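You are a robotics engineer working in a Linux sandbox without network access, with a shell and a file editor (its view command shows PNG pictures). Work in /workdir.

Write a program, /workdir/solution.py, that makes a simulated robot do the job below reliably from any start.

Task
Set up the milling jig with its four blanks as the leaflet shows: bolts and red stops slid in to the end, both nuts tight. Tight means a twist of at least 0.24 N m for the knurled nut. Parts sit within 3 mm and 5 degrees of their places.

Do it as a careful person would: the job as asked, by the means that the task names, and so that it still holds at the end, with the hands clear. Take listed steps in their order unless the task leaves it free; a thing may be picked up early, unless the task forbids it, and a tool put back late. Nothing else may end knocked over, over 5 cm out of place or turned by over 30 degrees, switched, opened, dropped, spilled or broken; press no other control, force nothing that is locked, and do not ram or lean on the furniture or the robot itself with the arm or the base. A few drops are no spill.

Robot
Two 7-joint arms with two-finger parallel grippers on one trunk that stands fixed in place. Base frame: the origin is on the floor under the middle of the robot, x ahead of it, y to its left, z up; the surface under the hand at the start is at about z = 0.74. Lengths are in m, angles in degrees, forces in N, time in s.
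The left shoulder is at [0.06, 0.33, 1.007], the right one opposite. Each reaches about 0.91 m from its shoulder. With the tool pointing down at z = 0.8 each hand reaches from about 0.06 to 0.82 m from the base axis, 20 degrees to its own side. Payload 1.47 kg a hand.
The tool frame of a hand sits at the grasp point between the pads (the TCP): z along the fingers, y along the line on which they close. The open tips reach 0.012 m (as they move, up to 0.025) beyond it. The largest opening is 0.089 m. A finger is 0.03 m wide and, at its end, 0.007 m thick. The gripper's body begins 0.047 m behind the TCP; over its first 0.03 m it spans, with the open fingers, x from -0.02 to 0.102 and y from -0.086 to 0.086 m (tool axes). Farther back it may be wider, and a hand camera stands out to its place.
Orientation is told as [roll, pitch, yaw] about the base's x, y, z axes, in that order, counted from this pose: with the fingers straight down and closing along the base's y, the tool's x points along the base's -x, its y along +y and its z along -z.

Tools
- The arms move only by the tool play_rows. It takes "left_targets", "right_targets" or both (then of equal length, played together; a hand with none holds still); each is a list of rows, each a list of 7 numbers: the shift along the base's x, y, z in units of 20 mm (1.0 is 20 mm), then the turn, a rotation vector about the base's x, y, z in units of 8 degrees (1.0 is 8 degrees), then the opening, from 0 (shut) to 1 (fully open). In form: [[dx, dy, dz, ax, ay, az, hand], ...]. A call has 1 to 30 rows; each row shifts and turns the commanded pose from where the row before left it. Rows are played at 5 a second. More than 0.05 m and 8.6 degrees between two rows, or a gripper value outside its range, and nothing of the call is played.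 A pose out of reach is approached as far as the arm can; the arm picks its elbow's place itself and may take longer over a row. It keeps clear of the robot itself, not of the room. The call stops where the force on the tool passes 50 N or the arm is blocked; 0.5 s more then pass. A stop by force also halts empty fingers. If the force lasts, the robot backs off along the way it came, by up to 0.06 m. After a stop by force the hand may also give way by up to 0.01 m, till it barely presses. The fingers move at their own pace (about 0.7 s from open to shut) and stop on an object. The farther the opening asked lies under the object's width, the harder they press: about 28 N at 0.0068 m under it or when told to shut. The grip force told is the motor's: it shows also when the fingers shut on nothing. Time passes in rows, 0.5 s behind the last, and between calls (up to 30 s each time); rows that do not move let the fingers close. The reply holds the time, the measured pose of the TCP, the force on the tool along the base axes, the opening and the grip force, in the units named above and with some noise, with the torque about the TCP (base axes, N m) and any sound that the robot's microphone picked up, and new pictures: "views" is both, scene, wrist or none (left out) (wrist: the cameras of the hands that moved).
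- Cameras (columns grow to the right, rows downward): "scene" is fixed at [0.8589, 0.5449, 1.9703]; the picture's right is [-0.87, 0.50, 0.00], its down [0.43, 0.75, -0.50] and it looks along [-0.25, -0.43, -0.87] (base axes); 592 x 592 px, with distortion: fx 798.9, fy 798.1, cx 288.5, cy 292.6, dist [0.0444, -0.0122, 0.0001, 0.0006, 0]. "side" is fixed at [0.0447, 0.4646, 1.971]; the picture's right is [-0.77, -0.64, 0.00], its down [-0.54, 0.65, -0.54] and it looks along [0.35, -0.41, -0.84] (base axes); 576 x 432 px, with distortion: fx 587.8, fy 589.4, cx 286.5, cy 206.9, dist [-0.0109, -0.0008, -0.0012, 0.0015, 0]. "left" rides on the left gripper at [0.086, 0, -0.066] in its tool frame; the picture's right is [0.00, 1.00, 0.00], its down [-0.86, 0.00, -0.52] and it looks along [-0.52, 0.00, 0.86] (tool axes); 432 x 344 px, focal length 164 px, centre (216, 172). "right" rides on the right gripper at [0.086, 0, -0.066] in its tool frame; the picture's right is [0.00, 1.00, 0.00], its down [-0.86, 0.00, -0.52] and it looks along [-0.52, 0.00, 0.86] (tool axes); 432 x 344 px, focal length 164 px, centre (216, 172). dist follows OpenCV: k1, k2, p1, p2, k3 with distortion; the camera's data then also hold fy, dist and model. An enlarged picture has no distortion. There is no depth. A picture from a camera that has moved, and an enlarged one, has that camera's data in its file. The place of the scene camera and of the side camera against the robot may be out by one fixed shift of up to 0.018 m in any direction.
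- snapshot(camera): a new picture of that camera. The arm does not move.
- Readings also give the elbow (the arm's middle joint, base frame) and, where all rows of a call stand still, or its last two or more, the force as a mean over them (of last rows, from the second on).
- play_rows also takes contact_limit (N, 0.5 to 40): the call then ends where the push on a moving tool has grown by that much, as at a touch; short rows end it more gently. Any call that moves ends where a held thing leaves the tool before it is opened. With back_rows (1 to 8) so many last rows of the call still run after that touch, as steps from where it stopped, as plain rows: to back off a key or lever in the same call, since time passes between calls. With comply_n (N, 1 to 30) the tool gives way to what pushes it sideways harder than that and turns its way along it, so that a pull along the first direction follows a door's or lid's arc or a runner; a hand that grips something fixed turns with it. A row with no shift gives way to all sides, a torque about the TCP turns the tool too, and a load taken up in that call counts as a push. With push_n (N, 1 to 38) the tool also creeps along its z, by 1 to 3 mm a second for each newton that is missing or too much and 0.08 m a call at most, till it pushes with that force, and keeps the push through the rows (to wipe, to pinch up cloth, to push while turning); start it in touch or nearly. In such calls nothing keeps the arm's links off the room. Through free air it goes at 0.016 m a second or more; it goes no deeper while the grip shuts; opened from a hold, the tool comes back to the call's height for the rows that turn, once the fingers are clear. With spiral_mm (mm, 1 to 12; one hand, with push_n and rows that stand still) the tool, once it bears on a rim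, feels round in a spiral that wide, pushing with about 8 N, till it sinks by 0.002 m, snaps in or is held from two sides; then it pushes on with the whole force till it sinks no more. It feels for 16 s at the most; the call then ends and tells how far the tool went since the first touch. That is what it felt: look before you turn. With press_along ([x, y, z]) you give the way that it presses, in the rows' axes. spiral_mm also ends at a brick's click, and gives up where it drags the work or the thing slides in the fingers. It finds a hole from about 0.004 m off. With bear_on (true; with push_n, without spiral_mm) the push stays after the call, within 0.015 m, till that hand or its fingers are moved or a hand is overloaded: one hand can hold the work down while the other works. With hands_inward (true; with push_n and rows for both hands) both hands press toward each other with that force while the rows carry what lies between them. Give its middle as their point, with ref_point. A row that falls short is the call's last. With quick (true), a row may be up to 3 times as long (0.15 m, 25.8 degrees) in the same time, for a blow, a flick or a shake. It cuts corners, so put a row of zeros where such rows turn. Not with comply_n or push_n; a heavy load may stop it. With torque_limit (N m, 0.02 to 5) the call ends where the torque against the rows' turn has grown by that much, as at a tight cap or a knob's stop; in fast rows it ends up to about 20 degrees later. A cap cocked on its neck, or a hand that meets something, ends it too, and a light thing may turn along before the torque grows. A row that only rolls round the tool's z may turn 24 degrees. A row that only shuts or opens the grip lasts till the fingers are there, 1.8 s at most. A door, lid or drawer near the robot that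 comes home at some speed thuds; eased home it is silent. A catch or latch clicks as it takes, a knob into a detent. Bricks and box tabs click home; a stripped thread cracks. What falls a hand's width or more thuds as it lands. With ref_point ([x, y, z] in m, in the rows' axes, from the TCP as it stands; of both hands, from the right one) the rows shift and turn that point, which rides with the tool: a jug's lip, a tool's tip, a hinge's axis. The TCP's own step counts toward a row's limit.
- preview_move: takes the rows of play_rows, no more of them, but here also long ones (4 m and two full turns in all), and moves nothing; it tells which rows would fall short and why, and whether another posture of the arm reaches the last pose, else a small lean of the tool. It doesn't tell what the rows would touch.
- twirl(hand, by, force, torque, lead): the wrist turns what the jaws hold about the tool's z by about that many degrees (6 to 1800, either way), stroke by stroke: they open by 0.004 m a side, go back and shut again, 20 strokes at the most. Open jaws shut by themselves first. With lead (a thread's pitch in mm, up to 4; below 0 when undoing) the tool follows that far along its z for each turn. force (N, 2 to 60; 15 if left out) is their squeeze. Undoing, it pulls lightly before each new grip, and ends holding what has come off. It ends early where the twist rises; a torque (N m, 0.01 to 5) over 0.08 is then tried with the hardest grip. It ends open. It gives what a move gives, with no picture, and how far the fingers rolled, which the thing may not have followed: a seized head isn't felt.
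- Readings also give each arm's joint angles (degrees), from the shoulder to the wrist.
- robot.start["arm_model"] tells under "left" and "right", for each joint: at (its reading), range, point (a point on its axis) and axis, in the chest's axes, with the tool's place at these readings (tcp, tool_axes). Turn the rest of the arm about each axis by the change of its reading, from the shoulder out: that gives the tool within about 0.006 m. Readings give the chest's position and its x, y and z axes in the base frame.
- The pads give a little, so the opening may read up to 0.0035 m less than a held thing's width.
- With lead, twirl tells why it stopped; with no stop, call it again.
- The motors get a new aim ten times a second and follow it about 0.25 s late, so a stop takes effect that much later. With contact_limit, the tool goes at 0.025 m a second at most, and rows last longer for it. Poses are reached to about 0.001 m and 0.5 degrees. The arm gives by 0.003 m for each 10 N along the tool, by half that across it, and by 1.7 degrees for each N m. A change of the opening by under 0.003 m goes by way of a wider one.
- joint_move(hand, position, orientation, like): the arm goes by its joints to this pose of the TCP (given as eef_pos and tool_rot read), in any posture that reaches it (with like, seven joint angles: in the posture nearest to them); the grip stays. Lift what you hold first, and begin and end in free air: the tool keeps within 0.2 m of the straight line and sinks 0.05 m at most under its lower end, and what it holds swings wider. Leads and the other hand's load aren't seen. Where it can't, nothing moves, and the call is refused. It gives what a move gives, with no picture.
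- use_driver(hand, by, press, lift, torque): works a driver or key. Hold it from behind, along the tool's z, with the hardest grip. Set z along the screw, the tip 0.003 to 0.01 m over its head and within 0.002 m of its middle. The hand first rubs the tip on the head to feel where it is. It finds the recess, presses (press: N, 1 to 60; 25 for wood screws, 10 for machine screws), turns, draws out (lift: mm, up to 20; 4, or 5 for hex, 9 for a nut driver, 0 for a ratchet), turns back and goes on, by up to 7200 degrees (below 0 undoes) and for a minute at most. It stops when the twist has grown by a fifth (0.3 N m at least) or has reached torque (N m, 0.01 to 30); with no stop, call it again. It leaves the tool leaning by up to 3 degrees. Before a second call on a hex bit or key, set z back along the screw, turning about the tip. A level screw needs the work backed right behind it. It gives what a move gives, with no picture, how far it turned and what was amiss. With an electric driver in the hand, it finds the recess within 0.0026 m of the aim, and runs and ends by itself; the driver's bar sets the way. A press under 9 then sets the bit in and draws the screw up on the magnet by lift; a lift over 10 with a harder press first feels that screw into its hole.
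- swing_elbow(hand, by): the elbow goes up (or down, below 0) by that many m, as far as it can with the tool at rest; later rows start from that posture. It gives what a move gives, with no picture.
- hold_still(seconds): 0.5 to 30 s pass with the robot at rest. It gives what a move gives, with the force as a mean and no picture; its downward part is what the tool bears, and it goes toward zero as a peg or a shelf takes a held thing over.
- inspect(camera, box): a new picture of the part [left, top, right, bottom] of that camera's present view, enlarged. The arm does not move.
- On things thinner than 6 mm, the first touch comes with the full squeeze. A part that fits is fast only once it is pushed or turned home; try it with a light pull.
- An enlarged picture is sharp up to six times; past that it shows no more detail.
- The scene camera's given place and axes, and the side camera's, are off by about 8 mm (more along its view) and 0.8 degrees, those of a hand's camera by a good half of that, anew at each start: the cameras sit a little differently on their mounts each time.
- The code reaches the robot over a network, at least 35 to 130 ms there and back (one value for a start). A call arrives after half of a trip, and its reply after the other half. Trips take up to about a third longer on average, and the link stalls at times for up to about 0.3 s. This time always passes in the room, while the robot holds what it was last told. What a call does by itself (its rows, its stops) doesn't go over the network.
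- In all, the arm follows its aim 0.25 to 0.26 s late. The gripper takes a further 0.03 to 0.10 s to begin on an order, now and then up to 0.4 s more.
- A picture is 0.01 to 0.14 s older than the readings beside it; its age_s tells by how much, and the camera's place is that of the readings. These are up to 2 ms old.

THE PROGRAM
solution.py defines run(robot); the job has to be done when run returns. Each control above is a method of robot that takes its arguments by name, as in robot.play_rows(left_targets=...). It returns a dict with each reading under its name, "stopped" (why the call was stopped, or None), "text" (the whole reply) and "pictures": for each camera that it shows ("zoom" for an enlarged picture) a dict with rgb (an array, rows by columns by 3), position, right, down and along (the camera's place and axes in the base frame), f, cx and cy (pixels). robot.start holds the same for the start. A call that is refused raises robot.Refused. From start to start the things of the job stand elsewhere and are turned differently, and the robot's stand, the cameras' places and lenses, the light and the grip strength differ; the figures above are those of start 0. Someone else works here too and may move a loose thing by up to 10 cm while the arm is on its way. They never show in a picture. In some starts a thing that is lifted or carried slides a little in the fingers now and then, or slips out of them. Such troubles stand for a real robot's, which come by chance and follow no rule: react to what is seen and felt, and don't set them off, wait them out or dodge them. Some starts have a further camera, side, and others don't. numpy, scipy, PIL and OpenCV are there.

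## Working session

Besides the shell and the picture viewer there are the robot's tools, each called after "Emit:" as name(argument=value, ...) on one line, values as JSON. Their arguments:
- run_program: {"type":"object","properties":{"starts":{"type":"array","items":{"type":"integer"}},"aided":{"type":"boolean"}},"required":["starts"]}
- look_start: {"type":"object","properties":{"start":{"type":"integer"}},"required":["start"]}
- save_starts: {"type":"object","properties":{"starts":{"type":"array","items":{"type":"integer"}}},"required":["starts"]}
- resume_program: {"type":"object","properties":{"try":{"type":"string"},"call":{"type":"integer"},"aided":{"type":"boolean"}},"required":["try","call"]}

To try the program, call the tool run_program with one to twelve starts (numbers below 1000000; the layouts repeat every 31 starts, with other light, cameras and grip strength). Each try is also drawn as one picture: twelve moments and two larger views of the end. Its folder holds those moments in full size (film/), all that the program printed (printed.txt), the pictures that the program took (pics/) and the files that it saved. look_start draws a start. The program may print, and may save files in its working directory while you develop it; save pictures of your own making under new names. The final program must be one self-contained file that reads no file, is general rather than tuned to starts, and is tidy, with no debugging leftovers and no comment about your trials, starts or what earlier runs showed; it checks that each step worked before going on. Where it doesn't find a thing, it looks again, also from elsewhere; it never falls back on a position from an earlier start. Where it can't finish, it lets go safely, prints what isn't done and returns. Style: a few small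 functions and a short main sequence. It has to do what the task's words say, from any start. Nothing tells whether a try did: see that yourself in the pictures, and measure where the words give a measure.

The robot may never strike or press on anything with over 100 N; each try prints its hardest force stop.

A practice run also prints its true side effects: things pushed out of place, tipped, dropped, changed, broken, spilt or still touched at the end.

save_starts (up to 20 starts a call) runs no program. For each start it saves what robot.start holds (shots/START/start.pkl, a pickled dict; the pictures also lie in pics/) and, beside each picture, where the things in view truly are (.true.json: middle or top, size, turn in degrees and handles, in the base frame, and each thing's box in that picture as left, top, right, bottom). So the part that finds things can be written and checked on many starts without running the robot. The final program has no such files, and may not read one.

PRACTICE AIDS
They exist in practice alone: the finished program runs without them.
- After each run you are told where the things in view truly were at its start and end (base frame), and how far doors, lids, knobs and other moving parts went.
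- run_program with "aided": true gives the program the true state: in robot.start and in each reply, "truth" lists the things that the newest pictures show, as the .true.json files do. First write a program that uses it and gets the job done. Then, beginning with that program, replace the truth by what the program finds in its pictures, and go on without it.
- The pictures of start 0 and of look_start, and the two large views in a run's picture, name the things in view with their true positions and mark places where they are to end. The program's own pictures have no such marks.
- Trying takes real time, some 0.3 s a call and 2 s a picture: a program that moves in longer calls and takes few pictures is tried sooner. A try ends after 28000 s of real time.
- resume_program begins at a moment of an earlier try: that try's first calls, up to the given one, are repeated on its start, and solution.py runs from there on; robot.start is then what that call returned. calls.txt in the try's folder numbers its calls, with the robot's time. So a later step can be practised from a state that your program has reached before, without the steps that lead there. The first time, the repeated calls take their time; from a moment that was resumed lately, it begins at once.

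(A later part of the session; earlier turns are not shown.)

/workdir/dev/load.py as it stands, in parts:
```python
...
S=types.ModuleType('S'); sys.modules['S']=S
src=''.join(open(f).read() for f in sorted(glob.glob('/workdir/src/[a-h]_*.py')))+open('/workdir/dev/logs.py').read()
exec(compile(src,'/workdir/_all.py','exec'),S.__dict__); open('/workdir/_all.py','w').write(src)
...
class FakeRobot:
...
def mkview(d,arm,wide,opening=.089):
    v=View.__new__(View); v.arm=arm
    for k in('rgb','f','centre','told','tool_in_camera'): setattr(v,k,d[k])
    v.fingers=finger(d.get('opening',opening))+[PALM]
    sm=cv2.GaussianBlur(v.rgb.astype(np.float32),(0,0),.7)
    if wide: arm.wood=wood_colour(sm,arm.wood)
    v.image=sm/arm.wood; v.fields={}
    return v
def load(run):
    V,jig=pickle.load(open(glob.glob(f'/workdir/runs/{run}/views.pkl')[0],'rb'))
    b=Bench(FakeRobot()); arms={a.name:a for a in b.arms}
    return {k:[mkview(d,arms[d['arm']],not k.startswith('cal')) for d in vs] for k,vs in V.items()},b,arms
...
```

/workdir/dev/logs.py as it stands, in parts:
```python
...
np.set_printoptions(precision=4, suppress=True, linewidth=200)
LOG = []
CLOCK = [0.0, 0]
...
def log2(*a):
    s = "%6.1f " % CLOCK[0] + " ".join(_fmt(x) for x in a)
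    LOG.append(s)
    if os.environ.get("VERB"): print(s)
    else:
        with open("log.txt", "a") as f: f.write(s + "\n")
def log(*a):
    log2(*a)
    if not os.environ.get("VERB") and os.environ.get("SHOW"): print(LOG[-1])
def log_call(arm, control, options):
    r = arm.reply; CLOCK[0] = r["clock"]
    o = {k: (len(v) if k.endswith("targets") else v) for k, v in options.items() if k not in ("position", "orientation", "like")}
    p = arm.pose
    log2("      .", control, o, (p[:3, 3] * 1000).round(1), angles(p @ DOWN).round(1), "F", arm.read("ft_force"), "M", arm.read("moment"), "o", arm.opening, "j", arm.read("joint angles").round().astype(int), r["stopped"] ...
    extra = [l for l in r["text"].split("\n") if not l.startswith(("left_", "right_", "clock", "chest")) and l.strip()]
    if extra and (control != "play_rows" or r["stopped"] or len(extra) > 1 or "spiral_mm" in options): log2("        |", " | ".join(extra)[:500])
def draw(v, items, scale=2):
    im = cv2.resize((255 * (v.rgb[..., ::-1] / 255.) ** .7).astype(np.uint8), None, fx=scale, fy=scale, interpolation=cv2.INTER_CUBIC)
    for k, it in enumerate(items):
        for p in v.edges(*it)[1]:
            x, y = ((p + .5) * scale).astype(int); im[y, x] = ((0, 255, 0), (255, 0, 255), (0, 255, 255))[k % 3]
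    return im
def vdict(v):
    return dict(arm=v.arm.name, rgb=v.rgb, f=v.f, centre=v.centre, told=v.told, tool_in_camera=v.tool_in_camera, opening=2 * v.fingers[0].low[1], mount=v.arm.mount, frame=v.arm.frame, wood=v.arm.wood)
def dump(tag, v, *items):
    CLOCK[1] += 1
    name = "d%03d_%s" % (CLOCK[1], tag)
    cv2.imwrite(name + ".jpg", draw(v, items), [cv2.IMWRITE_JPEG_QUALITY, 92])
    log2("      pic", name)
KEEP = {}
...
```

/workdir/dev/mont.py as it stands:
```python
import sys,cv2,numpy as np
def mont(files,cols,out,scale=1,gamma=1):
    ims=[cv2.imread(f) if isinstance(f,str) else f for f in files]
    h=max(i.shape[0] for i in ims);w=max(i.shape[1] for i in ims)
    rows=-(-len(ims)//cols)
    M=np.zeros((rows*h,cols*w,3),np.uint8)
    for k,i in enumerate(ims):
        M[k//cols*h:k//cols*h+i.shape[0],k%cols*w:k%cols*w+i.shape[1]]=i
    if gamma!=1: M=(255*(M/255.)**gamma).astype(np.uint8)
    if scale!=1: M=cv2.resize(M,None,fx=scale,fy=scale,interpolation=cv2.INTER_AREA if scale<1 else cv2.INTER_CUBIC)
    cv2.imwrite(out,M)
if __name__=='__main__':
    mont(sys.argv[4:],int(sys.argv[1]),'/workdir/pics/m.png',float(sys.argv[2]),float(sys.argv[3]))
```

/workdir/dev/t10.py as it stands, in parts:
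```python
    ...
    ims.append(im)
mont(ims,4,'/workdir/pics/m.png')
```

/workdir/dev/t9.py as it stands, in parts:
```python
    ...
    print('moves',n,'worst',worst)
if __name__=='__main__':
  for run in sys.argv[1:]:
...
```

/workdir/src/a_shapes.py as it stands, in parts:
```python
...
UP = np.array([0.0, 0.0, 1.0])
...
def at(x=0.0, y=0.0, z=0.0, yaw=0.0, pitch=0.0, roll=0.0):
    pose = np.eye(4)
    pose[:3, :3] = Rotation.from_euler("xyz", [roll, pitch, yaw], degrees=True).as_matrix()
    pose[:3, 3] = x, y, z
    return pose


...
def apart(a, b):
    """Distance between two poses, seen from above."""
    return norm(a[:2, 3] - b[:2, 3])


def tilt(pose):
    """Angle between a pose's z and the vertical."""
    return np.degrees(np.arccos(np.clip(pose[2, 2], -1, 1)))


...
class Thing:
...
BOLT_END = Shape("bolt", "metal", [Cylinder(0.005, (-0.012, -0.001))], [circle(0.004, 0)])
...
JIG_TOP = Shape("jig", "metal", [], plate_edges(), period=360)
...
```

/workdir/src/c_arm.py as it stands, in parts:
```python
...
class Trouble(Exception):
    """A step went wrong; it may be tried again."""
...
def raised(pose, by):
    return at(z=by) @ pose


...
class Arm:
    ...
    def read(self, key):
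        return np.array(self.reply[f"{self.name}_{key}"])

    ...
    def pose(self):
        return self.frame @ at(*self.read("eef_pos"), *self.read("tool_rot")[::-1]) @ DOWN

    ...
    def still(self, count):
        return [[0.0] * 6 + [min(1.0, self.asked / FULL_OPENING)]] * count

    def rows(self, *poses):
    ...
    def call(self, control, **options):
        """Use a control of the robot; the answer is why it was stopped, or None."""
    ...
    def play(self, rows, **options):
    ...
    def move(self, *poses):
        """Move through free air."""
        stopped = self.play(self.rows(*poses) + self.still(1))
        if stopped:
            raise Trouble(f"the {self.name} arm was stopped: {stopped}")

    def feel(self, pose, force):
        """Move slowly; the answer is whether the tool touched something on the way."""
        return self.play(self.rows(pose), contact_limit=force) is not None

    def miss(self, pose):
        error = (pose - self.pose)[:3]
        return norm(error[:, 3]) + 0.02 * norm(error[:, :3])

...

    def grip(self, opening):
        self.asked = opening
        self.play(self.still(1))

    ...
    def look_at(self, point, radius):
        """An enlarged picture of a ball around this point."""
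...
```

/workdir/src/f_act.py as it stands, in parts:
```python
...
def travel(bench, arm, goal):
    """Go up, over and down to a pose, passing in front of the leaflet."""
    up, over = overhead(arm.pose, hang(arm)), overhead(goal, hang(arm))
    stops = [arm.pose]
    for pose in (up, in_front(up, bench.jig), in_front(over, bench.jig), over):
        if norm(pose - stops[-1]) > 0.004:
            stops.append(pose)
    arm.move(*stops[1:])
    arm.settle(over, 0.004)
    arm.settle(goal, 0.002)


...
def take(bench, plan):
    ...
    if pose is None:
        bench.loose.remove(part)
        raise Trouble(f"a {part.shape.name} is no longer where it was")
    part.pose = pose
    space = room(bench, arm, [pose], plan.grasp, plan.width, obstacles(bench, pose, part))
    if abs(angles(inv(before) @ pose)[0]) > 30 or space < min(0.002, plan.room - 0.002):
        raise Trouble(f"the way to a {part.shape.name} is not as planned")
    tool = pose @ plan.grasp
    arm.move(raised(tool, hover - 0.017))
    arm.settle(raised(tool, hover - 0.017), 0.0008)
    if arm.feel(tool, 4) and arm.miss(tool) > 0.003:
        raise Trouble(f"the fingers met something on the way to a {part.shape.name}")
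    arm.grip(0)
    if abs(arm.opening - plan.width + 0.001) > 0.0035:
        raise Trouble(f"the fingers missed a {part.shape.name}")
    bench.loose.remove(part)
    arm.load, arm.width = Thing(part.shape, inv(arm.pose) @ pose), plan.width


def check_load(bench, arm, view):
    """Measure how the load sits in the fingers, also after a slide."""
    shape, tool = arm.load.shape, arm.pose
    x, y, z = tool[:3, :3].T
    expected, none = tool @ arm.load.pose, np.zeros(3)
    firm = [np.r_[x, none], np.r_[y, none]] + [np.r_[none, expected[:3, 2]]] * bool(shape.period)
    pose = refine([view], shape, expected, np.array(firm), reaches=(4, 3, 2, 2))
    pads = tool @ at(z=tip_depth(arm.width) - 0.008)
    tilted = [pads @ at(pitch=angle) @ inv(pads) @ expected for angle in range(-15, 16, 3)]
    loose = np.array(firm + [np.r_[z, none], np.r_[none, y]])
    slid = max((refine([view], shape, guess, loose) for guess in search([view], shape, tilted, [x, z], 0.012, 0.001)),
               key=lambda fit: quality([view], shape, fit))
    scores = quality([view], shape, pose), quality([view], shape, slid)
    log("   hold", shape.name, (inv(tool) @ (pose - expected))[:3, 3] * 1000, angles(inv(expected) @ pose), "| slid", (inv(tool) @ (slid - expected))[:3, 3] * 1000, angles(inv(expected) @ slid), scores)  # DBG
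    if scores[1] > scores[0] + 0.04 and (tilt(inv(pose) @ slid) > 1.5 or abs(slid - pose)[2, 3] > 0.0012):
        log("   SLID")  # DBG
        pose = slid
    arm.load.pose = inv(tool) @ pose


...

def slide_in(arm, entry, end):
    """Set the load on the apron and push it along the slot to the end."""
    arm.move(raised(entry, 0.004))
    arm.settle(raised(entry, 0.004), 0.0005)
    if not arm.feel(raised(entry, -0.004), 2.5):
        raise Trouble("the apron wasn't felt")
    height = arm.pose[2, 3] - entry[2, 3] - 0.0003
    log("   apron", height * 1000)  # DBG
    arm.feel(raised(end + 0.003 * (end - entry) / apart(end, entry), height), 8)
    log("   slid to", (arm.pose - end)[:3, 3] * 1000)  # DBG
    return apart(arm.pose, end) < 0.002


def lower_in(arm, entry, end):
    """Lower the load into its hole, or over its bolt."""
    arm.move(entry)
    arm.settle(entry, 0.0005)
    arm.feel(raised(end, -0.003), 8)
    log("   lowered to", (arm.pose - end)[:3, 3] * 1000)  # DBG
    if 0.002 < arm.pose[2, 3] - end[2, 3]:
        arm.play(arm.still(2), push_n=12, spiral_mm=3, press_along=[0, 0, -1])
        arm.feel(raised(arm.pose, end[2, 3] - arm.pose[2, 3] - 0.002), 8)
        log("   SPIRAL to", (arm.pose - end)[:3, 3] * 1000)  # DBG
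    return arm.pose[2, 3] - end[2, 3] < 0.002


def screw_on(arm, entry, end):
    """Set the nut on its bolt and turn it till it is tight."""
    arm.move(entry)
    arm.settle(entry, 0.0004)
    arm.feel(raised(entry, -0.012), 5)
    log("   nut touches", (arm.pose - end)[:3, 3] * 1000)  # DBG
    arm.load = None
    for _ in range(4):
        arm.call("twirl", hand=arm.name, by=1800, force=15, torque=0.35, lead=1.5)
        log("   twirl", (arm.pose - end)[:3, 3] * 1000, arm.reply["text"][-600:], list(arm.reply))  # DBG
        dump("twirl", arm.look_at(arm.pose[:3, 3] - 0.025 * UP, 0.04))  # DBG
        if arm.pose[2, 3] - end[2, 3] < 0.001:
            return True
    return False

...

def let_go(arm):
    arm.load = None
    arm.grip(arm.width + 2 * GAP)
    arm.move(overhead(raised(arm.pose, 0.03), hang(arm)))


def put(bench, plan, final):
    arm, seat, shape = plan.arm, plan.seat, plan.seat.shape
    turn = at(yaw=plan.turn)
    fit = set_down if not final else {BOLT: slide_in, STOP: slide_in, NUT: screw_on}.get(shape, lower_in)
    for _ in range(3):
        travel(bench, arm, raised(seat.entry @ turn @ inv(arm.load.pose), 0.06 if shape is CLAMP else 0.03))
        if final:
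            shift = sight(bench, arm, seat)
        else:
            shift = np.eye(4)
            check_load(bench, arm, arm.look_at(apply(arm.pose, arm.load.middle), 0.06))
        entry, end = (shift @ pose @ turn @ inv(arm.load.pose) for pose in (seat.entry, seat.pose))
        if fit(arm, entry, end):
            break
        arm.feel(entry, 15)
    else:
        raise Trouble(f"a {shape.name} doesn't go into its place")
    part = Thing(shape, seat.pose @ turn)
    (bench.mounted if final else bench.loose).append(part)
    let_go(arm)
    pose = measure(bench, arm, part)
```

```bash
cd /workdir
python - <<'EOF'
p='src/c_arm.py'; s=open(p).read()
old=s[s.index("    def feel(self"):s.index("    def grip(self")]
new='''    def feel(self, shift, force):
        """Move slowly; the answer is whether the tool touched something on the way."""
        return self.play(self.rows(at(*shift) @ self.pose), contact_limit=force) is not None

    def way_to(self, pose):
        return (pose - self.pose)[:3, 3]

    def reach(self, pose, within=0.005):
        for _ in range(3):
            if norm(self.way_to(pose)) < within and norm(pose - self.pose) < 0.03:
                return
            self.move(pose)
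        raise Trouble(f"the {self.name} arm doesn't get to its place")

    def settle(self, pose):
        """Come as near to a pose as the arm can; it moves in whole millimetres and half degrees."""
        self.move(pose)
        for _ in range(3):
            turn = Rotation.from_matrix((pose @ inv(self.pose))[:3, :3]).as_rotvec(degrees=True)
            shift, turn = np.round(self.way_to(pose) * 950) / 1000, np.round(turn * 1.3) / 2
            if not shift[:2].any() and not turn.any():
                break
            self.play([[*(shift / 0.02).tolist(), *(turn / 8).tolist(), self.still(1)[0][6]]])
        log("   settled", self.way_to(pose) * 1000)  # DBG

'''
s=s.replace(old,new); open(p,'w').write(s)
p='src/f_act.py'; s=open(p).read()
s=s.replace('''    arm.settle(over, 0.004)
    arm.settle(goal, 0.002)
''','''    arm.reach(over)
    arm.reach(goal)
''')
s=s.replace('''    arm.move(raised(tool, hover - 0.017))
    arm.settle(raised(tool, hover - 0.017), 0.0008)
    if arm.feel(tool, 4) and arm.miss(tool) > 0.003:
''','''    arm.reach(raised(tool, hover - 0.016), 0.0025)
    if space < 0.005:
        arm.settle(raised(tool, hover - 0.017))
    if arm.feel(arm.way_to(tool), 4) and norm(arm.way_to(tool)) > 0.003:
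''')
s=s.replace('''    if scores[1] > scores[0] + 0.04 and (tilt(inv(pose) @ slid) > 1.5 or abs(slid - pose)[2, 3] > 0.0012):
''','''    if scores[1] > scores[0] + (0.1 if abs(x @ (pose - expected)[:3, 3]) < 0.0012 else -0.02):
''')
old=s[s.index("def slide_in"):s.index("def let_go")]
new='''def slide_in(arm, entry, end):
    """Set the load on the apron and push it along the slot to the end."""
    arm.settle(raised(entry, 0.004))
    if not arm.feel(-0.012 * UP, 2.5):
        return False
    log("   apron", arm.way_to(entry) * -1000)  # DBG
    way = (end - entry)[:3, 3]
    touched = arm.feel(way * (1 + 0.007 / norm(way)) - 0.0005 * UP, 8)
    log("   slid to", (arm.pose - end)[:3, 3] * 1000)  # DBG
    return touched and apart(arm.pose, end) < 0.004


def lower_in(arm, entry, end):
    """Lower the load into its hole, or over its bolt."""
    arm.settle(entry)
    arm.feel(UP * (arm.way_to(end)[2] - 0.005), 8)
    log("   lowered to", (arm.pose - end)[:3, 3] * 1000)  # DBG
    if arm.way_to(end)[2] < -0.002:
        arm.play(arm.still(2), push_n=12, spiral_mm=3, press_along=[0, 0, -1])
        arm.feel(UP * (arm.way_to(end)[2] - 0.005), 8)
        log("   SPIRAL to", (arm.pose - end)[:3, 3] * 1000)  # DBG
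    return arm.way_to(end)[2] > -0.002


def screw_on(arm, entry, end):
    """Set the nut on its bolt and turn it till it is tight."""
    arm.settle(entry)
    arm.feel(-0.012 * UP, 5)
    log("   nut touches", (arm.pose - end)[:3, 3] * 1000)  # DBG
    arm.load = None
    for _ in range(4):
        arm.call("twirl", hand=arm.name, by=1800, force=15, torque=0.35, lead=1.5)
        log("   twirl", (arm.pose - end)[:3, 3] * 1000, arm.reply["text"][-600:], list(arm.reply))  # DBG
        dump("twirl", arm.look_at(arm.pose[:3, 3] - 0.025 * UP, 0.04))  # DBG
        if arm.pose[2, 3] - end[2, 3] < 0.001:
            return True
    return False


def set_down(arm, entry, end):
    arm.move(entry)
    arm.feel(arm.way_to(raised(end, -0.006)), 4)
    return arm.way_to(end)[2] > -0.003


'''
s=s.replace(old,new)
s=s.replace("        arm.feel(entry, 15)\n","        arm.feel(arm.way_to(entry), 15)\n")
open(p,'w').write(s)
p='dev/logs.py'; s=open(p).read()
s=s.replace('''s = "%6.1f " % CLOCK[0] +''','''s = "%5.0f %4.0f %4.0f " % (CLOCK[0], time.time() - T0, time.process_time()) +''').replace("LOG = []","LOG = []; T0 = time.time()")
s=s.replace('''r["stopped"] or "")''','''(r["stopped"] or "").replace("the force on the tool changed by as much as was asked; the commanded pose now lies on the row's line, as far along as the tool got", "TOUCH"))''')
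s=s.replace('''not l.startswith(("left_", "right_", "clock", "chest")) and l.strip()]''','''not l.startswith(("left_", "right_", "clock", "chest", "left joints allow", "right joints allow", "stopped in")) and l.strip()]''')
s=s.replace('''if extra and (control != "play_rows" or r["stopped"] or len(extra) > 1 or "spiral_mm" in options):''','''if extra:''')
s=s.replace('''    log2("      pic", name)''','''    pickle.dump((vdict(v), [(i[0].name if i[0] not in (JIG_TOP, BOLT_END) else "jig_top" if i[0] is JIG_TOP else "bolt_end", i[1], [(o.shape.name, o.pose) for o in (i[2] if len(i) > 2 else [])]) for i in items]), open(name + ".pkl", "wb"))
    log2("      pic", name)''')
s=s.replace('''cv2.imwrite(name + ".jpg", draw(v, items), [cv2.IMWRITE_JPEG_QUALITY, 92])''','''pass''')
open(p,'w').write(s)
EOF
cat > dev/show.py <<'EOF'
"""show.py cols scale files.pkl... : overlays"""
from load import *
def loadd(f):
    d,items=pickle.load(open(f,'rb'))
    a=Arm(FakeRobot(),d['arm']); a.mount,a.frame,a.wood=d['mount'],d['frame'],d['wood']
    sh=lambda n:getattr(S,n.upper())
    return mkview(d,a,False),[(sh(n),p,[Thing(sh(m),q) for m,q in o]) for n,p,o in items]
if __name__=='__main__':
    ims=[]
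    for f in sys.argv[3:]:
        v,items=loadd(f); im=draw(v,items,int(sys.argv[2]))
        cv2.putText(im,f.split('/')[-1][:-4],(4,14),0,.5,(255,255,255)); ims.append(im)
    mont(ims,int(sys.argv[1]),'/workdir/pics/m.png')
EOF
ls runs/008_start0/state*; grep -n "171\." runs/008_start0/calls.txt | cut -c1-150
```

```text
runs/008_start0/state_00067.8.pkl
runs/008_start0/state_00119.7.pkl
runs/008_start0/state_00152.6.pkl
runs/008_start0/state_00171.8.pkl
98:98 171.8 s play_rows
99:99 171.8 s inspect
```

```bash
cd /workdir; ls; ls runs; wc -l src/*.py; cat build.sh
```

```text
_all.py
build.sh
dev
log.txt
pics
runs
shots
solution.py
src
start0
002_start1
003_start1
004_start1
005_start1
006_start7
007_start0
007_start3
008_start0
  261 src/a_shapes.py
  241 src/b_vision.py
  172 src/c_arm.py
   78 src/d_bench.py
  169 src/e_plan.py
  191 src/f_act.py
   63 src/g_main.py
 1175 total
#!/bin/bash
# ./build.sh [state.pkl] -> dev solution ; ./build.sh final -> clean solution
cd /workdir
if [ "$1" = final ]; then
  cat src/[a-h]_*.py | grep -v '# DBG$' | sed 's/^      survey(bench)$/    survey(bench)/' > solution.py
else
  cat src/[a-h]_*.py dev/logs.py > solution.py
  [ -n "$1" ] && python -c "print('RESUME =',repr(open('$1','rb').read()))" >> solution.py
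fi
python -c "import ast;ast.parse(open('solution.py').read())"; wc solution.py
```

```bash
cd /workdir; cat src/a_shapes.py src/b_vision.py
```

```text
"""Set up the milling jig: bolts, stops, pin, liners, blanks, clamps, washers and nuts.

Everything is found with the two hand cameras, by fitting the edges of known shapes.
Poses are 4 x 4 matrices, lengths are in m and angles in degrees.
"""
from dataclasses import dataclass
from functools import cache, cached_property
from itertools import product

import cv2
import numpy as np
from numpy.linalg import inv, norm
from scipy.ndimage import map_coordinates, maximum_filter
from scipy.spatial import KDTree
from scipy.spatial.transform import Rotation

TABLE = 0.74
UP = np.array([0.0, 0.0, 1.0])
DOWN = np.diag([-1.0, 1.0, -1.0, 1.0])


# ---------------------------------------------------------------- poses

def at(x=0.0, y=0.0, z=0.0, yaw=0.0, pitch=0.0, roll=0.0):
    pose = np.eye(4)
    pose[:3, :3] = Rotation.from_euler("xyz", [roll, pitch, yaw], degrees=True).as_matrix()
    pose[:3, 3] = x, y, z
    return pose


def angles(pose):
    """Yaw, pitch and roll."""
    return Rotation.from_matrix(pose[:3, :3]).as_euler("xyz", degrees=True)[::-1]


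def apply(pose, points):
    return np.asarray(points) @ pose[:3, :3].T + pose[:3, 3]


def twisted(pose, twist):
    """The pose after a small shift and turn (radians) along the base axes, about its own origin."""
    result = pose.copy()
    result[:3, :3] = Rotation.from_rotvec(twist[3:]).as_matrix() @ pose[:3, :3]
    result[:3, 3] += twist[:3]
    return result


def apart(a, b):
    """Distance between two poses, seen from above."""
    return norm(a[:2, 3] - b[:2, 3])


def tilt(pose):
    """Angle between a pose's z and the vertical."""
    return np.degrees(np.arccos(np.clip(pose[2, 2], -1, 1)))


def ramp(value, low, high):
    return np.clip((value - low) / (high - low), 0, 1)


# ---------------------------------------------------------------- shapes

def segment(a, b):
    """Rows of point and direction along a straight edge."""
    a, b = np.array(a, float), np.array(b, float)
    count = int(np.clip(norm(b - a) / 0.0015, 3, 60))
    points = a + np.outer((np.arange(count) + 0.5) / count, b - a)
    return np.hstack([points, np.tile((b - a) / norm(b - a), (count, 1))])


def circle(radius, z, x=0.0, y=0.0):
    """Rows of point and direction along a level circle."""
    turn = np.linspace(0, 2 * np.pi, int(np.clip(radius * 4000, 24, 72)), endpoint=False)
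    c, s, zero = np.cos(turn), np.sin(turn), 0 * turn
    return np.c_[x + radius * c, y + radius * s, z + zero, -s, c, zero]


def spaced(low, high, step):
    return np.linspace(low, high, int(np.ceil((high - low) / step)) + 1)


class Box:
    def __init__(self, x, y, z):
        self.low, self.high = np.array([x, y, z], float).T

    @cached_property
    def wire(self):
        corners = list(product(*zip(self.low, self.high)))
        return np.vstack([segment(corners[i], corners[i | bit])
                          for i in range(8) for bit in (1, 2, 4) if not i & bit])

    def edges(self, eye):
        return self.wire

    def crossing(self, points, rays, inset):
        ends = np.stack([(self.low + inset - points) / rays, (self.high - inset - points) / rays])
        return ends.min(0).max(1), ends.max(0).min(1)

    def skin(self, step):
        grid = np.array(list(product(*(spaced(a, b, step) for a, b in zip(self.low, self.high)))))
        return grid[((grid == self.low) | (grid == self.high)).any(1)]


class Cylinder:
    def __init__(self, radius, z):
        self.radius, self.z = radius, np.array(z, float)
        self.rims = [circle(radius, height) for height in z]

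    def edges(self, eye):
        half = np.arccos(min(1.0, self.radius / (norm(eye[:2]) + 1e-9)))
        turns = np.arctan2(eye[1], eye[0]) + np.array([-half, half])
        sides = self.radius * np.c_[np.cos(turns), np.sin(turns)]
        return np.vstack(self.rims + [segment([*xy, self.z[0]], [*xy, self.z[1]]) for xy in sides])

    def crossing(self, points, rays, inset):
        a, b = (rays[:, :2] ** 2).sum(1), (points[:, :2] * rays[:, :2]).sum(1)
        c = (points[:, :2] ** 2).sum(1) - (self.radius - inset) ** 2
        root = np.sqrt(np.maximum(b * b - a * c, 0))
        ends = ((self.z + [inset, -inset])[:, None] - points[:, 2]) / rays[:, 2]
        return np.maximum((-b - root) / a, ends.min(0)), np.minimum((root - b) / a, ends.max(0))

    def skin(self, step):
        rings = [(self.radius, z) for z in spaced(*self.z, step)]
        rings += product(spaced(0, self.radius, step)[:-1], self.z)
        return np.array([(r * np.cos(t), r * np.sin(t), z) for r, z in rings
                         for t in spaced(0, 2 * np.pi, step / max(r, 1e-6))])


def hidden(solids, points, eye, inset):
    """Which points the solids hide from the eye."""
    result = np.zeros(len(points), bool)
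    for solid in solids:
        enter, leave = solid.crossing(points, eye - points + 1e-9, inset)
        result |= np.minimum(leave, 1) > np.maximum(enter, 0) + 1e-9
    return result


@dataclass(eq=False)
class Shape:
    name: str
    colour: str
    solids: list
    marks: list = ()        # further edges: bores and chamfers
    period: int = 0         # it looks the same after this turn about z; 0 if it is round
    count: int = 0
    level: float = 0.0      # the height at which its colour shows best from above
    grip: tuple = ()        # x and z of the fingertips when it is held
    widths: tuple = ()      # its width there: along y, then along x
    spacing: float = 0.006  # of the points that stand for its skin

    def edges(self, eye):
        """The edges that can be seen from a point of the shape's own frame."""
        edges = np.vstack([solid.edges(eye) for solid in self.solids] + list(self.marks))
        return edges[~hidden(self.solids, edges[:, :3], eye, 0.0002)]

    @cached_property
    def skin(self):
        return np.vstack([solid.skin(self.spacing) for solid in self.solids])

    @cached_property
    def height(self):
        return self.skin[:, 2].max()

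    def turns(self, step):
        """The turns about z after which it looks the same."""
        return range(0, 360, self.period or step)


@dataclass(eq=False)
class Thing:
    shape: Shape
    pose: np.ndarray

    @property
    def skin(self):
        return apply(self.pose, self.shape.skin)

    @property
    def middle(self):
        return apply(self.pose, UP * self.shape.height / 2)

    def hides(self, points, eye, margin):
        back = inv(self.pose)
        return hidden(self.shape.solids, apply(back, points), apply(back, eye), -margin)

    def covers(self, other):
        return self.hides([other.middle - UP], other.middle + UP, 0.005)[0]


def both(half):
    return -half, half


BOLT = Shape("bolt", "metal",
             [Box(both(0.0137), both(0.0097), (0.0003, 0.0092)), Cylinder(0.0055, (0.009, 0.0215)),
              Cylinder(0.005, (0.0215, 0.099))],
             [circle(0.004, 0.1)], period=180, count=2, level=0.009, grip=(0, 0.037), widths=(0.01,))
STOP = Shape("stop", "red",
             [Box(both(0.0222), both(0.0097), (0.0003, 0.008)),
              Box((-0.0065, 0.0222), both(0.0054), (0.008, 0.0197)),
              Box((-0.0222, -0.0065), both(0.0054), (0.008, 0.0397))],
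             period=360, count=2, level=0.02, grip=(-0.0143, 0.024), widths=(0.0114, 0.016))
PIN = Shape("pin", "yellow", [Cylinder(0.0079, (0.0008, 0.049))], [circle(0.0068, 0.05)],
            count=1, level=0.04, grip=(0, 0.027), widths=(0.016,))
LINER = Shape("liner", "bronze", [Cylinder(0.0219, (0.0008, 0.033))],
              [circle(0.0208, 0.034), circle(0.0185, 0.034), circle(0.01735, 0.0328)],
              count=4, level=0.03, grip=(0, 0.0225), widths=(0.044,))
BLANK = Shape("blank", "metal", [Cylinder(0.0169, (0.0008, 0.05)), Cylinder(0.0289, (0.0505, 0.061))],
              [circle(0.028, 0.062), circle(0.0109, 0.062), circle(0.01, 0.061)],
              count=4, level=0.06, grip=(0, 0.044), widths=(0.058,))
CLAMP = Shape("clamp", "blue", [Box(both(0.0358), both(0.0128), (0.0002, 0.0139))], [circle(0.0058, 0.014)],
              period=180, count=2, level=0.012, grip=(0, 0.003), widths=(0.026, 0.072))
WASHER = Shape("washer", "metal", [Cylinder(0.0124, (0.0004, 0.0075))],
               [circle(0.0119, 0.008), circle(0.0058, 0.008)],
               count=2, level=0.008, grip=(0, 0.002), widths=(0.025,))
NUT = Shape("nut", "metal", [Cylinder(0.009, (0.0005, 0.0095)), Cylinder(0.0182, (0.0095, 0.0193))],
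            [circle(0.0173, 0.02), circle(0.0061, 0.02)],
            count=2, level=0.018, grip=(0, 0.007), widths=(0.036,))
BOLT_END = Shape("bolt", "metal", [Cylinder(0.005, (-0.012, -0.001))], [circle(0.004, 0)])
PARTS = BOLT, STOP, PIN, LINER, BLANK, CLAMP, WASHER, NUT

# The jig's frame: on the table under the middle of the row of bores, x along the slots.
APRON, PLATE, MOUTH = 0.02, 0.04, -0.06
BORES, SLOTS, PIN_HOLE = (-0.135, -0.045, 0.045, 0.135), (0.09, -0.09), -0.04


def plate_edges():
    corners = [(MOUTH, -0.185)]
    for y in sorted(SLOTS):
        corners += [(MOUTH, y - 0.00635), (0.0142, y - 0.00635), (0.0142, y + 0.00635), (MOUTH, y + 0.00635)]
    corners += [(MOUTH, 0.185), (0.045, 0.185), (0.045, -0.185), corners[0]]
    return ([segment((*a, PLATE), (*b, PLATE)) for a, b in zip(corners, corners[1:])]
            + [circle(0.02224, PLATE, 0, y) for y in BORES] + [circle(0.0081, PLATE, PIN_HOLE)])


JIG = Shape("jig", "metal", [Box((-0.1, 0.045), both(0.186), (0, APRON)),
                             Box((MOUTH, 0.045), both(0.185), (APRON, PLATE))], level=0.035)
JIG_TOP = Shape("jig", "metal", [], plate_edges(), period=360)
LEAFLET = Shape("leaflet", "metal", [Box((0, 0.003), both(0.215), (0, 0.302))], period=360, spacing=0.014)
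BIN = Shape("bin", "yellow", [Box(both(0.117), both(0.071), (0, 0.127))], period=180, level=0.06, spacing=0.012)


def tip_depth(opening):
    """How far the fingertips reach beyond the TCP; they swing on links."""
    return 0.0252 - 0.0547 + np.sqrt(0.0547 ** 2 - (opening / 2 - 0.009) ** 2)


def finger(opening):
    """Boxes around the finger on the tool's +y side."""
    y, tip = opening / 2, tip_depth(opening)
    return [Box(both(0.015), (y, y + 0.007), (tip - 0.018, tip)),
            Box(both(0.015), (y, y + 0.012), (tip - 0.04, tip - 0.018)),
            Box(both(0.016), (y, y + 0.02), (tip - 0.056, tip - 0.04)),
            Box(both(0.012), (y, max(0.056, y + 0.042)), (-0.08, tip - 0.056))]


PALM = Box(both(0.021), (0, 0.05), (-0.08, -0.047))
HAND = [PALM, Box(both(0.034), (0, 0.056), (-0.14, -0.077)), Box(both(0.06), (0, 0.06), (-0.32, -0.14)),
        Box((-0.06, 0), (0, 0.025), (-0.14, -0.08)),
        Box((0.066, 0.106), (0, 0.022), (-0.1, -0.046)), Box((0, 0.09), (0, 0.015), (-0.15, -0.07))]


# ---------------------------------------------------------------- pictures

SLIDE = np.eye(6)[[0, 1]]
SLIDE_AND_TURN = np.eye(6)[[0, 1, 5]]
SHIFT_AND_TURN = np.eye(6)[[0, 1, 2, 5]]


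class View:
    """A picture of a hand camera, with the hand's state at that moment."""

    def __init__(self, arm, picture, wide):
        self.arm, self.rgb, self.f = arm, picture["rgb"], picture["f"]
        self.centre = np.array([picture["cx"], picture["cy"]]) - 0.5
        self.told = np.eye(4)
        axes = np.c_[picture["right"], picture["down"], picture["along"]]
        self.told[:3] = np.c_[Rotation.from_matrix(axes).as_matrix(), picture["position"]]
        self.tool_in_camera = inv(arm.frame @ self.told) @ arm.pose
        self.fingers = finger(arm.opening) + [PALM]
        smooth = cv2.GaussianBlur(self.rgb.astype(np.float32), (0, 0), 0.7)
        if wide:
            arm.wood = wood_colour(smooth, arm.wood)
        self.image = smooth / arm.wood
        self.fields = {}

    @property
    def pose(self):
        return self.arm.frame @ self.told @ self.arm.mount

    def project(self, points):
        """Pixels of points, and how they move (column, row) for each m along the base axes."""
        pose = self.pose
        local = (points - pose[:3, 3]) @ pose[:3, :3]
        depth = np.maximum(local[:, 2:], 1e-3)
        flat = local[:, :2] / depth
        slope = (pose[:3, :2].T - flat[:, :, None] * pose[:3, 2]) * (self.f / depth)[:, :, None]
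        return flat * self.f + self.centre, slope

    def behind_fingers(self, points):
        to_tool = inv(self.arm.frame @ self.told @ self.tool_in_camera)
        local, eye = apply(to_tool, points), apply(to_tool, self.pose[:3, 3])
        local[:, 1] = abs(local[:, 1])
        return hidden(self.fingers, local, eye * [1, 0, 1], -0.0008)

    def edges(self, shape, pose, others=()):
        """A shape's edges in view: points, pixels, normals, and the pixels' slopes."""
        eye = self.pose[:3, 3]
        edges = shape.edges(apply(inv(pose), eye))
        points = apply(pose, edges[:, :3])
        pixels, slope = self.project(points)
        along = np.einsum("nij,nj->ni", slope, edges[:, 3:] @ pose[:3, :3].T)
        normals = along[:, ::-1] * [1, -1] / (norm(along, axis=1)[:, None] + 1e-9)
        seen = ((pixels > 3) & (pixels < np.array(self.rgb.shape[1::-1]) - 4)).all(1)
        seen &= norm(along, axis=1) > 0.25 * norm(slope[:, 0], axis=1)
        seen &= ~self.behind_fingers(points)
        for other in others:
            if apart(other.pose, pose) < 0.3:
                seen &= ~other.hides(points, eye, 0.001)
        return points[seen], pixels[seen], normals[seen], slope[seen]

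    def shows(self, thing, others):
        """Whether enough of a thing would be seen, and from near enough, to judge it."""
        eye = self.pose[:3, 3]
        if apart(self.pose, thing.pose) > 1.3 * (eye[2] - TABLE):
            return False
        whole = thing.shape.edges(apply(inv(thing.pose), eye))
        return len(self.edges(thing.shape, thing.pose, others)[0]) > 0.5 * len(whole)

    @cached_property
    def shade(self):
        return np.log(self.image + 0.3)

    def field(self, blur):
        """Edge strength (0 to 1) and doubled edge angle at each pixel, as one complex number."""
        blur = round(max(blur, 0.5) * 2) / 2
        if blur not in self.fields:
            gx, gy = (cv2.Sobel(self.shade, -1, *order, scale=1 / 8) for order in ((1, 0), (0, 1)))
            strength = (gx * gx + gy * gy).sum(2) + 0.03 ** 2
            pair = np.dstack([(gx * gx - gy * gy).sum(2), 2 * (gx * gy).sum(2)]) / strength[..., None]
            pair = cv2.GaussianBlur(pair, (0, 0), blur)
            self.fields[blur] = pair[..., 0] + 1j * pair[..., 1]
        return self.fields[blur]

    def nearest_edges(self, pixels, normals, reach):
        """How far along each normal the picture has an edge, and whether it has one."""
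        steps = np.arange(-reach - 1, reach + 1.1, 0.5)
        spots = pixels[:, None, None] + normals[:, None, None] * steps[:, None, None]
        spots = spots + (normals[:, ::-1] * [1, -1])[:, None, None] * np.array([-1, 0, 1])[:, None]
        where = spots[..., 1], spots[..., 0]
        profile = np.dstack([map_coordinates(self.shade[..., c], where, order=1, mode="nearest").mean(2)
                             for c in range(3)])
        strength, steps = norm(profile[:, 2:] - profile[:, :-2], axis=2), steps[1:-1]
        a, b, c = strength[:, :-2], strength[:, 1:-1], strength[:, 2:]
        merit = np.where((b >= a) & (b >= c) & (b > 0.02), b ** 0.5 * np.exp(-(steps[1:-1] / reach) ** 2), 0)
        best = np.arange(len(pixels)), merit.argmax(1)
        fine = 0.25 * (a - c)[best] / np.minimum((a - 2 * b + c)[best], -1e-9)
        return steps[1:-1][best[1]] + np.clip(fine, -0.25, 0.25), merit[best] > 0

    @cached_property
    def colours(self):
        """For each colour, how much each pixel has it (0 to 1), times and beside the pixel's weight."""
        r, g, b = self.shade.transpose(2, 0, 1)
        warm, green, light = r - b, g - (r + b) / 2, self.image.mean(2)
        blue, red = ramp(-warm, 0.5, 0.65), ramp(-green, 0.1, 0.2) * ramp(warm, -0.3, -0.1)
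        shares = {"blue": blue, "red": red, "yellow": ramp(green, 0.06, 0.14),
                  "bronze": ramp(warm, 0.06, 0.2) * (1 - red),
                  "metal": np.maximum(ramp(-warm, 0.12, 0.26), ramp(-light, -0.45, -0.3)) * (1 - blue) * (1 - red)}
        rows, columns = np.mgrid[:light.shape[0]:4, :light.shape[1]:4]
        rays = np.c_[(np.c_[columns.ravel(), rows.ravel()] - self.centre) / self.f, np.ones(rows.size)]
        steep = ramp(-rays @ self.pose[2, :3] / norm(rays, axis=1), 0.4, 1) ** 3
        weight = (steep * ~self.behind_fingers(apply(self.pose, rays))).reshape(rows.shape)
        weight = cv2.resize(cv2.erode(weight, np.ones((3, 3))), light.shape[::-1])
        return {name: np.dstack([share * weight, weight]).astype(np.float32) for name, share in shares.items()}


def wood_colour(image, before):
    """The table's colour in a picture, or the earlier one where too little of the table shows."""
    pixels = image[:200:3, ::3].reshape(-1, 3)
    r, g, b = (pixels / (pixels.sum(1, keepdims=True) + 1)).T
    wood = (abs(r - b - 0.17) < 0.09) & (abs(g - (r + b) / 2) < 0.03) & (pixels.sum(1) > 90)
    return np.median(pixels[wood], axis=0) if wood.mean() > 0.1 else before


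def robust_solve(slopes, misses, scale, damping):
    """Least squares in which misses well beyond the scale count less and less."""
    step = np.zeros(slopes.shape[1])
    for _ in range(8):
        weighted = slopes.T / (1 + ((misses - slopes @ step) / scale) ** 2)
        step = np.linalg.solve(weighted @ slopes + np.diag(damping), weighted @ misses)
    return step


def edge_misses(view, shape, pose, reach, others=()):
    """Points of a shape's edges, how their pixels move across the edge, and the pixels they miss it by."""
    points, pixels, normals, slope = view.edges(shape, pose, others)
    misses, found = view.nearest_edges(pixels, normals, reach)
    return points[found], np.einsum("ni,nij->nj", normals, slope)[found], misses[found]


def twist_slopes(points, gradients, centre):
    return np.hstack([gradients, np.cross(points - centre, gradients)])


def refine(views, shape, pose, freedom, others=(), reaches=(5, 3, 2, 2)):
    """Move a pose within the given twists till the shape's edges lie on those of the pictures."""
    for reach in reaches:
        points, gradients, misses = (np.concatenate(column) for column in
                                     zip(*(edge_misses(view, shape, pose, reach, others) for view in views)))
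        slopes = twist_slopes(points, gradients, pose[:3, 3]) @ freedom.T
        damping = 100 + 1e5 * (freedom[:, :3] ** 2).sum(1)
        pose = twisted(pose, robust_solve(slopes, misses, reach / 4, damping) @ freedom)
    return pose


def agreement(views, shape, pose, shifts, blur, others=()):
    """For each shift of the pose: how well the pictures' edges agree with the shape's (0 to 1)."""
    total, count = np.zeros(len(shifts)), 0
    for view in views:
        points, pixels, normals, slope = view.edges(shape, pose, others)
        if len(points) == 0:
            continue
        field = view.field(blur * view.f / norm(pose[:3, 3] - view.told[:3, 3]))
        columns, rows = np.rint(pixels[:, :, None] + slope @ shifts.T).astype(int).transpose(1, 0, 2)
        values = field[rows.clip(0, field.shape[0] - 1), columns.clip(0, field.shape[1] - 1)]
        total += (((normals[:, 0] - 1j * normals[:, 1]) ** 2) @ values).real
        count += len(points)
    return total / (count + 20)


def quality(views, shape, pose, others=()):
    return agreement(views, shape, pose, np.zeros((1, 3)), 0, others)[0]


def search(views, shape, poses, axes, span, step, others=()):
    """The best few of these poses, each shifted by up to the span along the two axes."""
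    grid = np.array(list(product(spaced(-span, span, step), repeat=2))) @ axes
    scores = np.array([agreement(views, shape, pose, grid, step / 2, others) for pose in poses])
    return [at(*grid[scores[i].argmax()]) @ poses[i] for i in np.argsort(-scores.max(1))[:3]]


def locate(views, shape, guess, span, turns=(0,), others=(), step=0.001):
    """The pose of a thing that rests near the guess, and the quality of that fit."""
    poses = [twisted(guess, np.radians([0, 0, 0, 0, 0, turn])) for turn in turns]
    freedom = SLIDE_AND_TURN if shape.period or tilt(guess) > 20 else SLIDE
    fits = [refine(views, shape, pose, freedom, others)
            for pose in search(views, shape, poses, SLIDE[:, :3], span, step, others)]
    return max(((pose, quality(views, shape, pose, others)) for pose in fits), key=lambda fit: fit[1])


def calibrate(arm, views, jig):
    """Find how the camera sits on its mount, and how the arm's own frame lies to the jig."""
    for reach in (12, 10, 8, 6, 4, 3, 2, 2):
        slopes, all_misses = [], []
        for view in views:
            points, gradients, misses = edge_misses(view, JIG_TOP, jig, reach)
            camera = view.pose
            mount = twist_slopes(points, gradients, camera[:3, 3]) @ np.kron(np.eye(2), camera[:3, :3])
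            slopes.append(-np.c_[mount, twist_slopes(points, gradients, jig[:3, 3])])
            all_misses.append(misses)
        step = robust_solve(np.vstack(slopes), np.concatenate(all_misses), reach / 4, ([1e5] * 3 + [1e4] * 3) * 2)
        arm.mount = arm.mount @ twisted(np.eye(4), step[:6])
        arm.frame = twisted(jig, step[6:]) @ inv(jig) @ arm.frame


# ---------------------------------------------------------------- the table seen from above

CELL, CORNER, CELLS = 0.002, np.array([0.15, -0.8]), (480, 800)


def layer(views, colour, z):
    """How much of a colour the pictures show at each cell of the level plane at this height."""
    total = 0
    for view in views:
        camera = view.pose
        plane = np.c_[[0, CELL, 0], [CELL, 0, 0], np.r_[CORNER, z] - camera[:3, 3]]
        lens = np.array([[view.f, 0, view.centre[0]], [0, view.f, view.centre[1]], [0, 0, 1]])
        total = total + cv2.warpPerspective(view.colours[colour], lens @ camera[:3, :3].T @ plane, CELLS[::-1],
                                            flags=cv2.INTER_LINEAR | cv2.WARP_INVERSE_MAP)
    return total[..., 0] / (total[..., 1] + 0.01)


def stencil(points, rim):
    """A filter that answers 1 where a colour fills the outline of these points and no more."""
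    half = int(abs(points[:, :2]).max() / CELL) + rim + 2
    inside = np.zeros((2 * half + 1,) * 2, np.uint8)
    inside[tuple(np.rint(points[:, :2] / CELL).astype(int).T + half)] = 1
    inside = cv2.morphologyEx(inside, cv2.MORPH_CLOSE, np.ones((5, 5), np.uint8))
    disc = cv2.getStructuringElement(cv2.MORPH_ELLIPSE, (2 * rim + 1,) * 2)
    around = cv2.dilate(inside, disc) - inside
    return (inside / inside.sum() - around / around.sum()).astype(np.float32)


def blobs(shares, points, turns, rim, count):
    """The places (x, y, turn, score) where the outline of these points best fits a layer."""
    scores = np.array([cv2.filter2D(shares, -1, stencil(apply(at(yaw=turn), points), rim)) for turn in turns])
    best = scores.max(0)
    peaks = np.argwhere((best == maximum_filter(best, 11)) & (best > 0.1))
    peaks = peaks[np.argsort(-best[tuple(peaks.T)])[:count]]
    return [(*(CORNER + CELL * peak), turns[scores[:, peak[0], peak[1]].argmax()], best[tuple(peak)])
            for peak in peaks]
```

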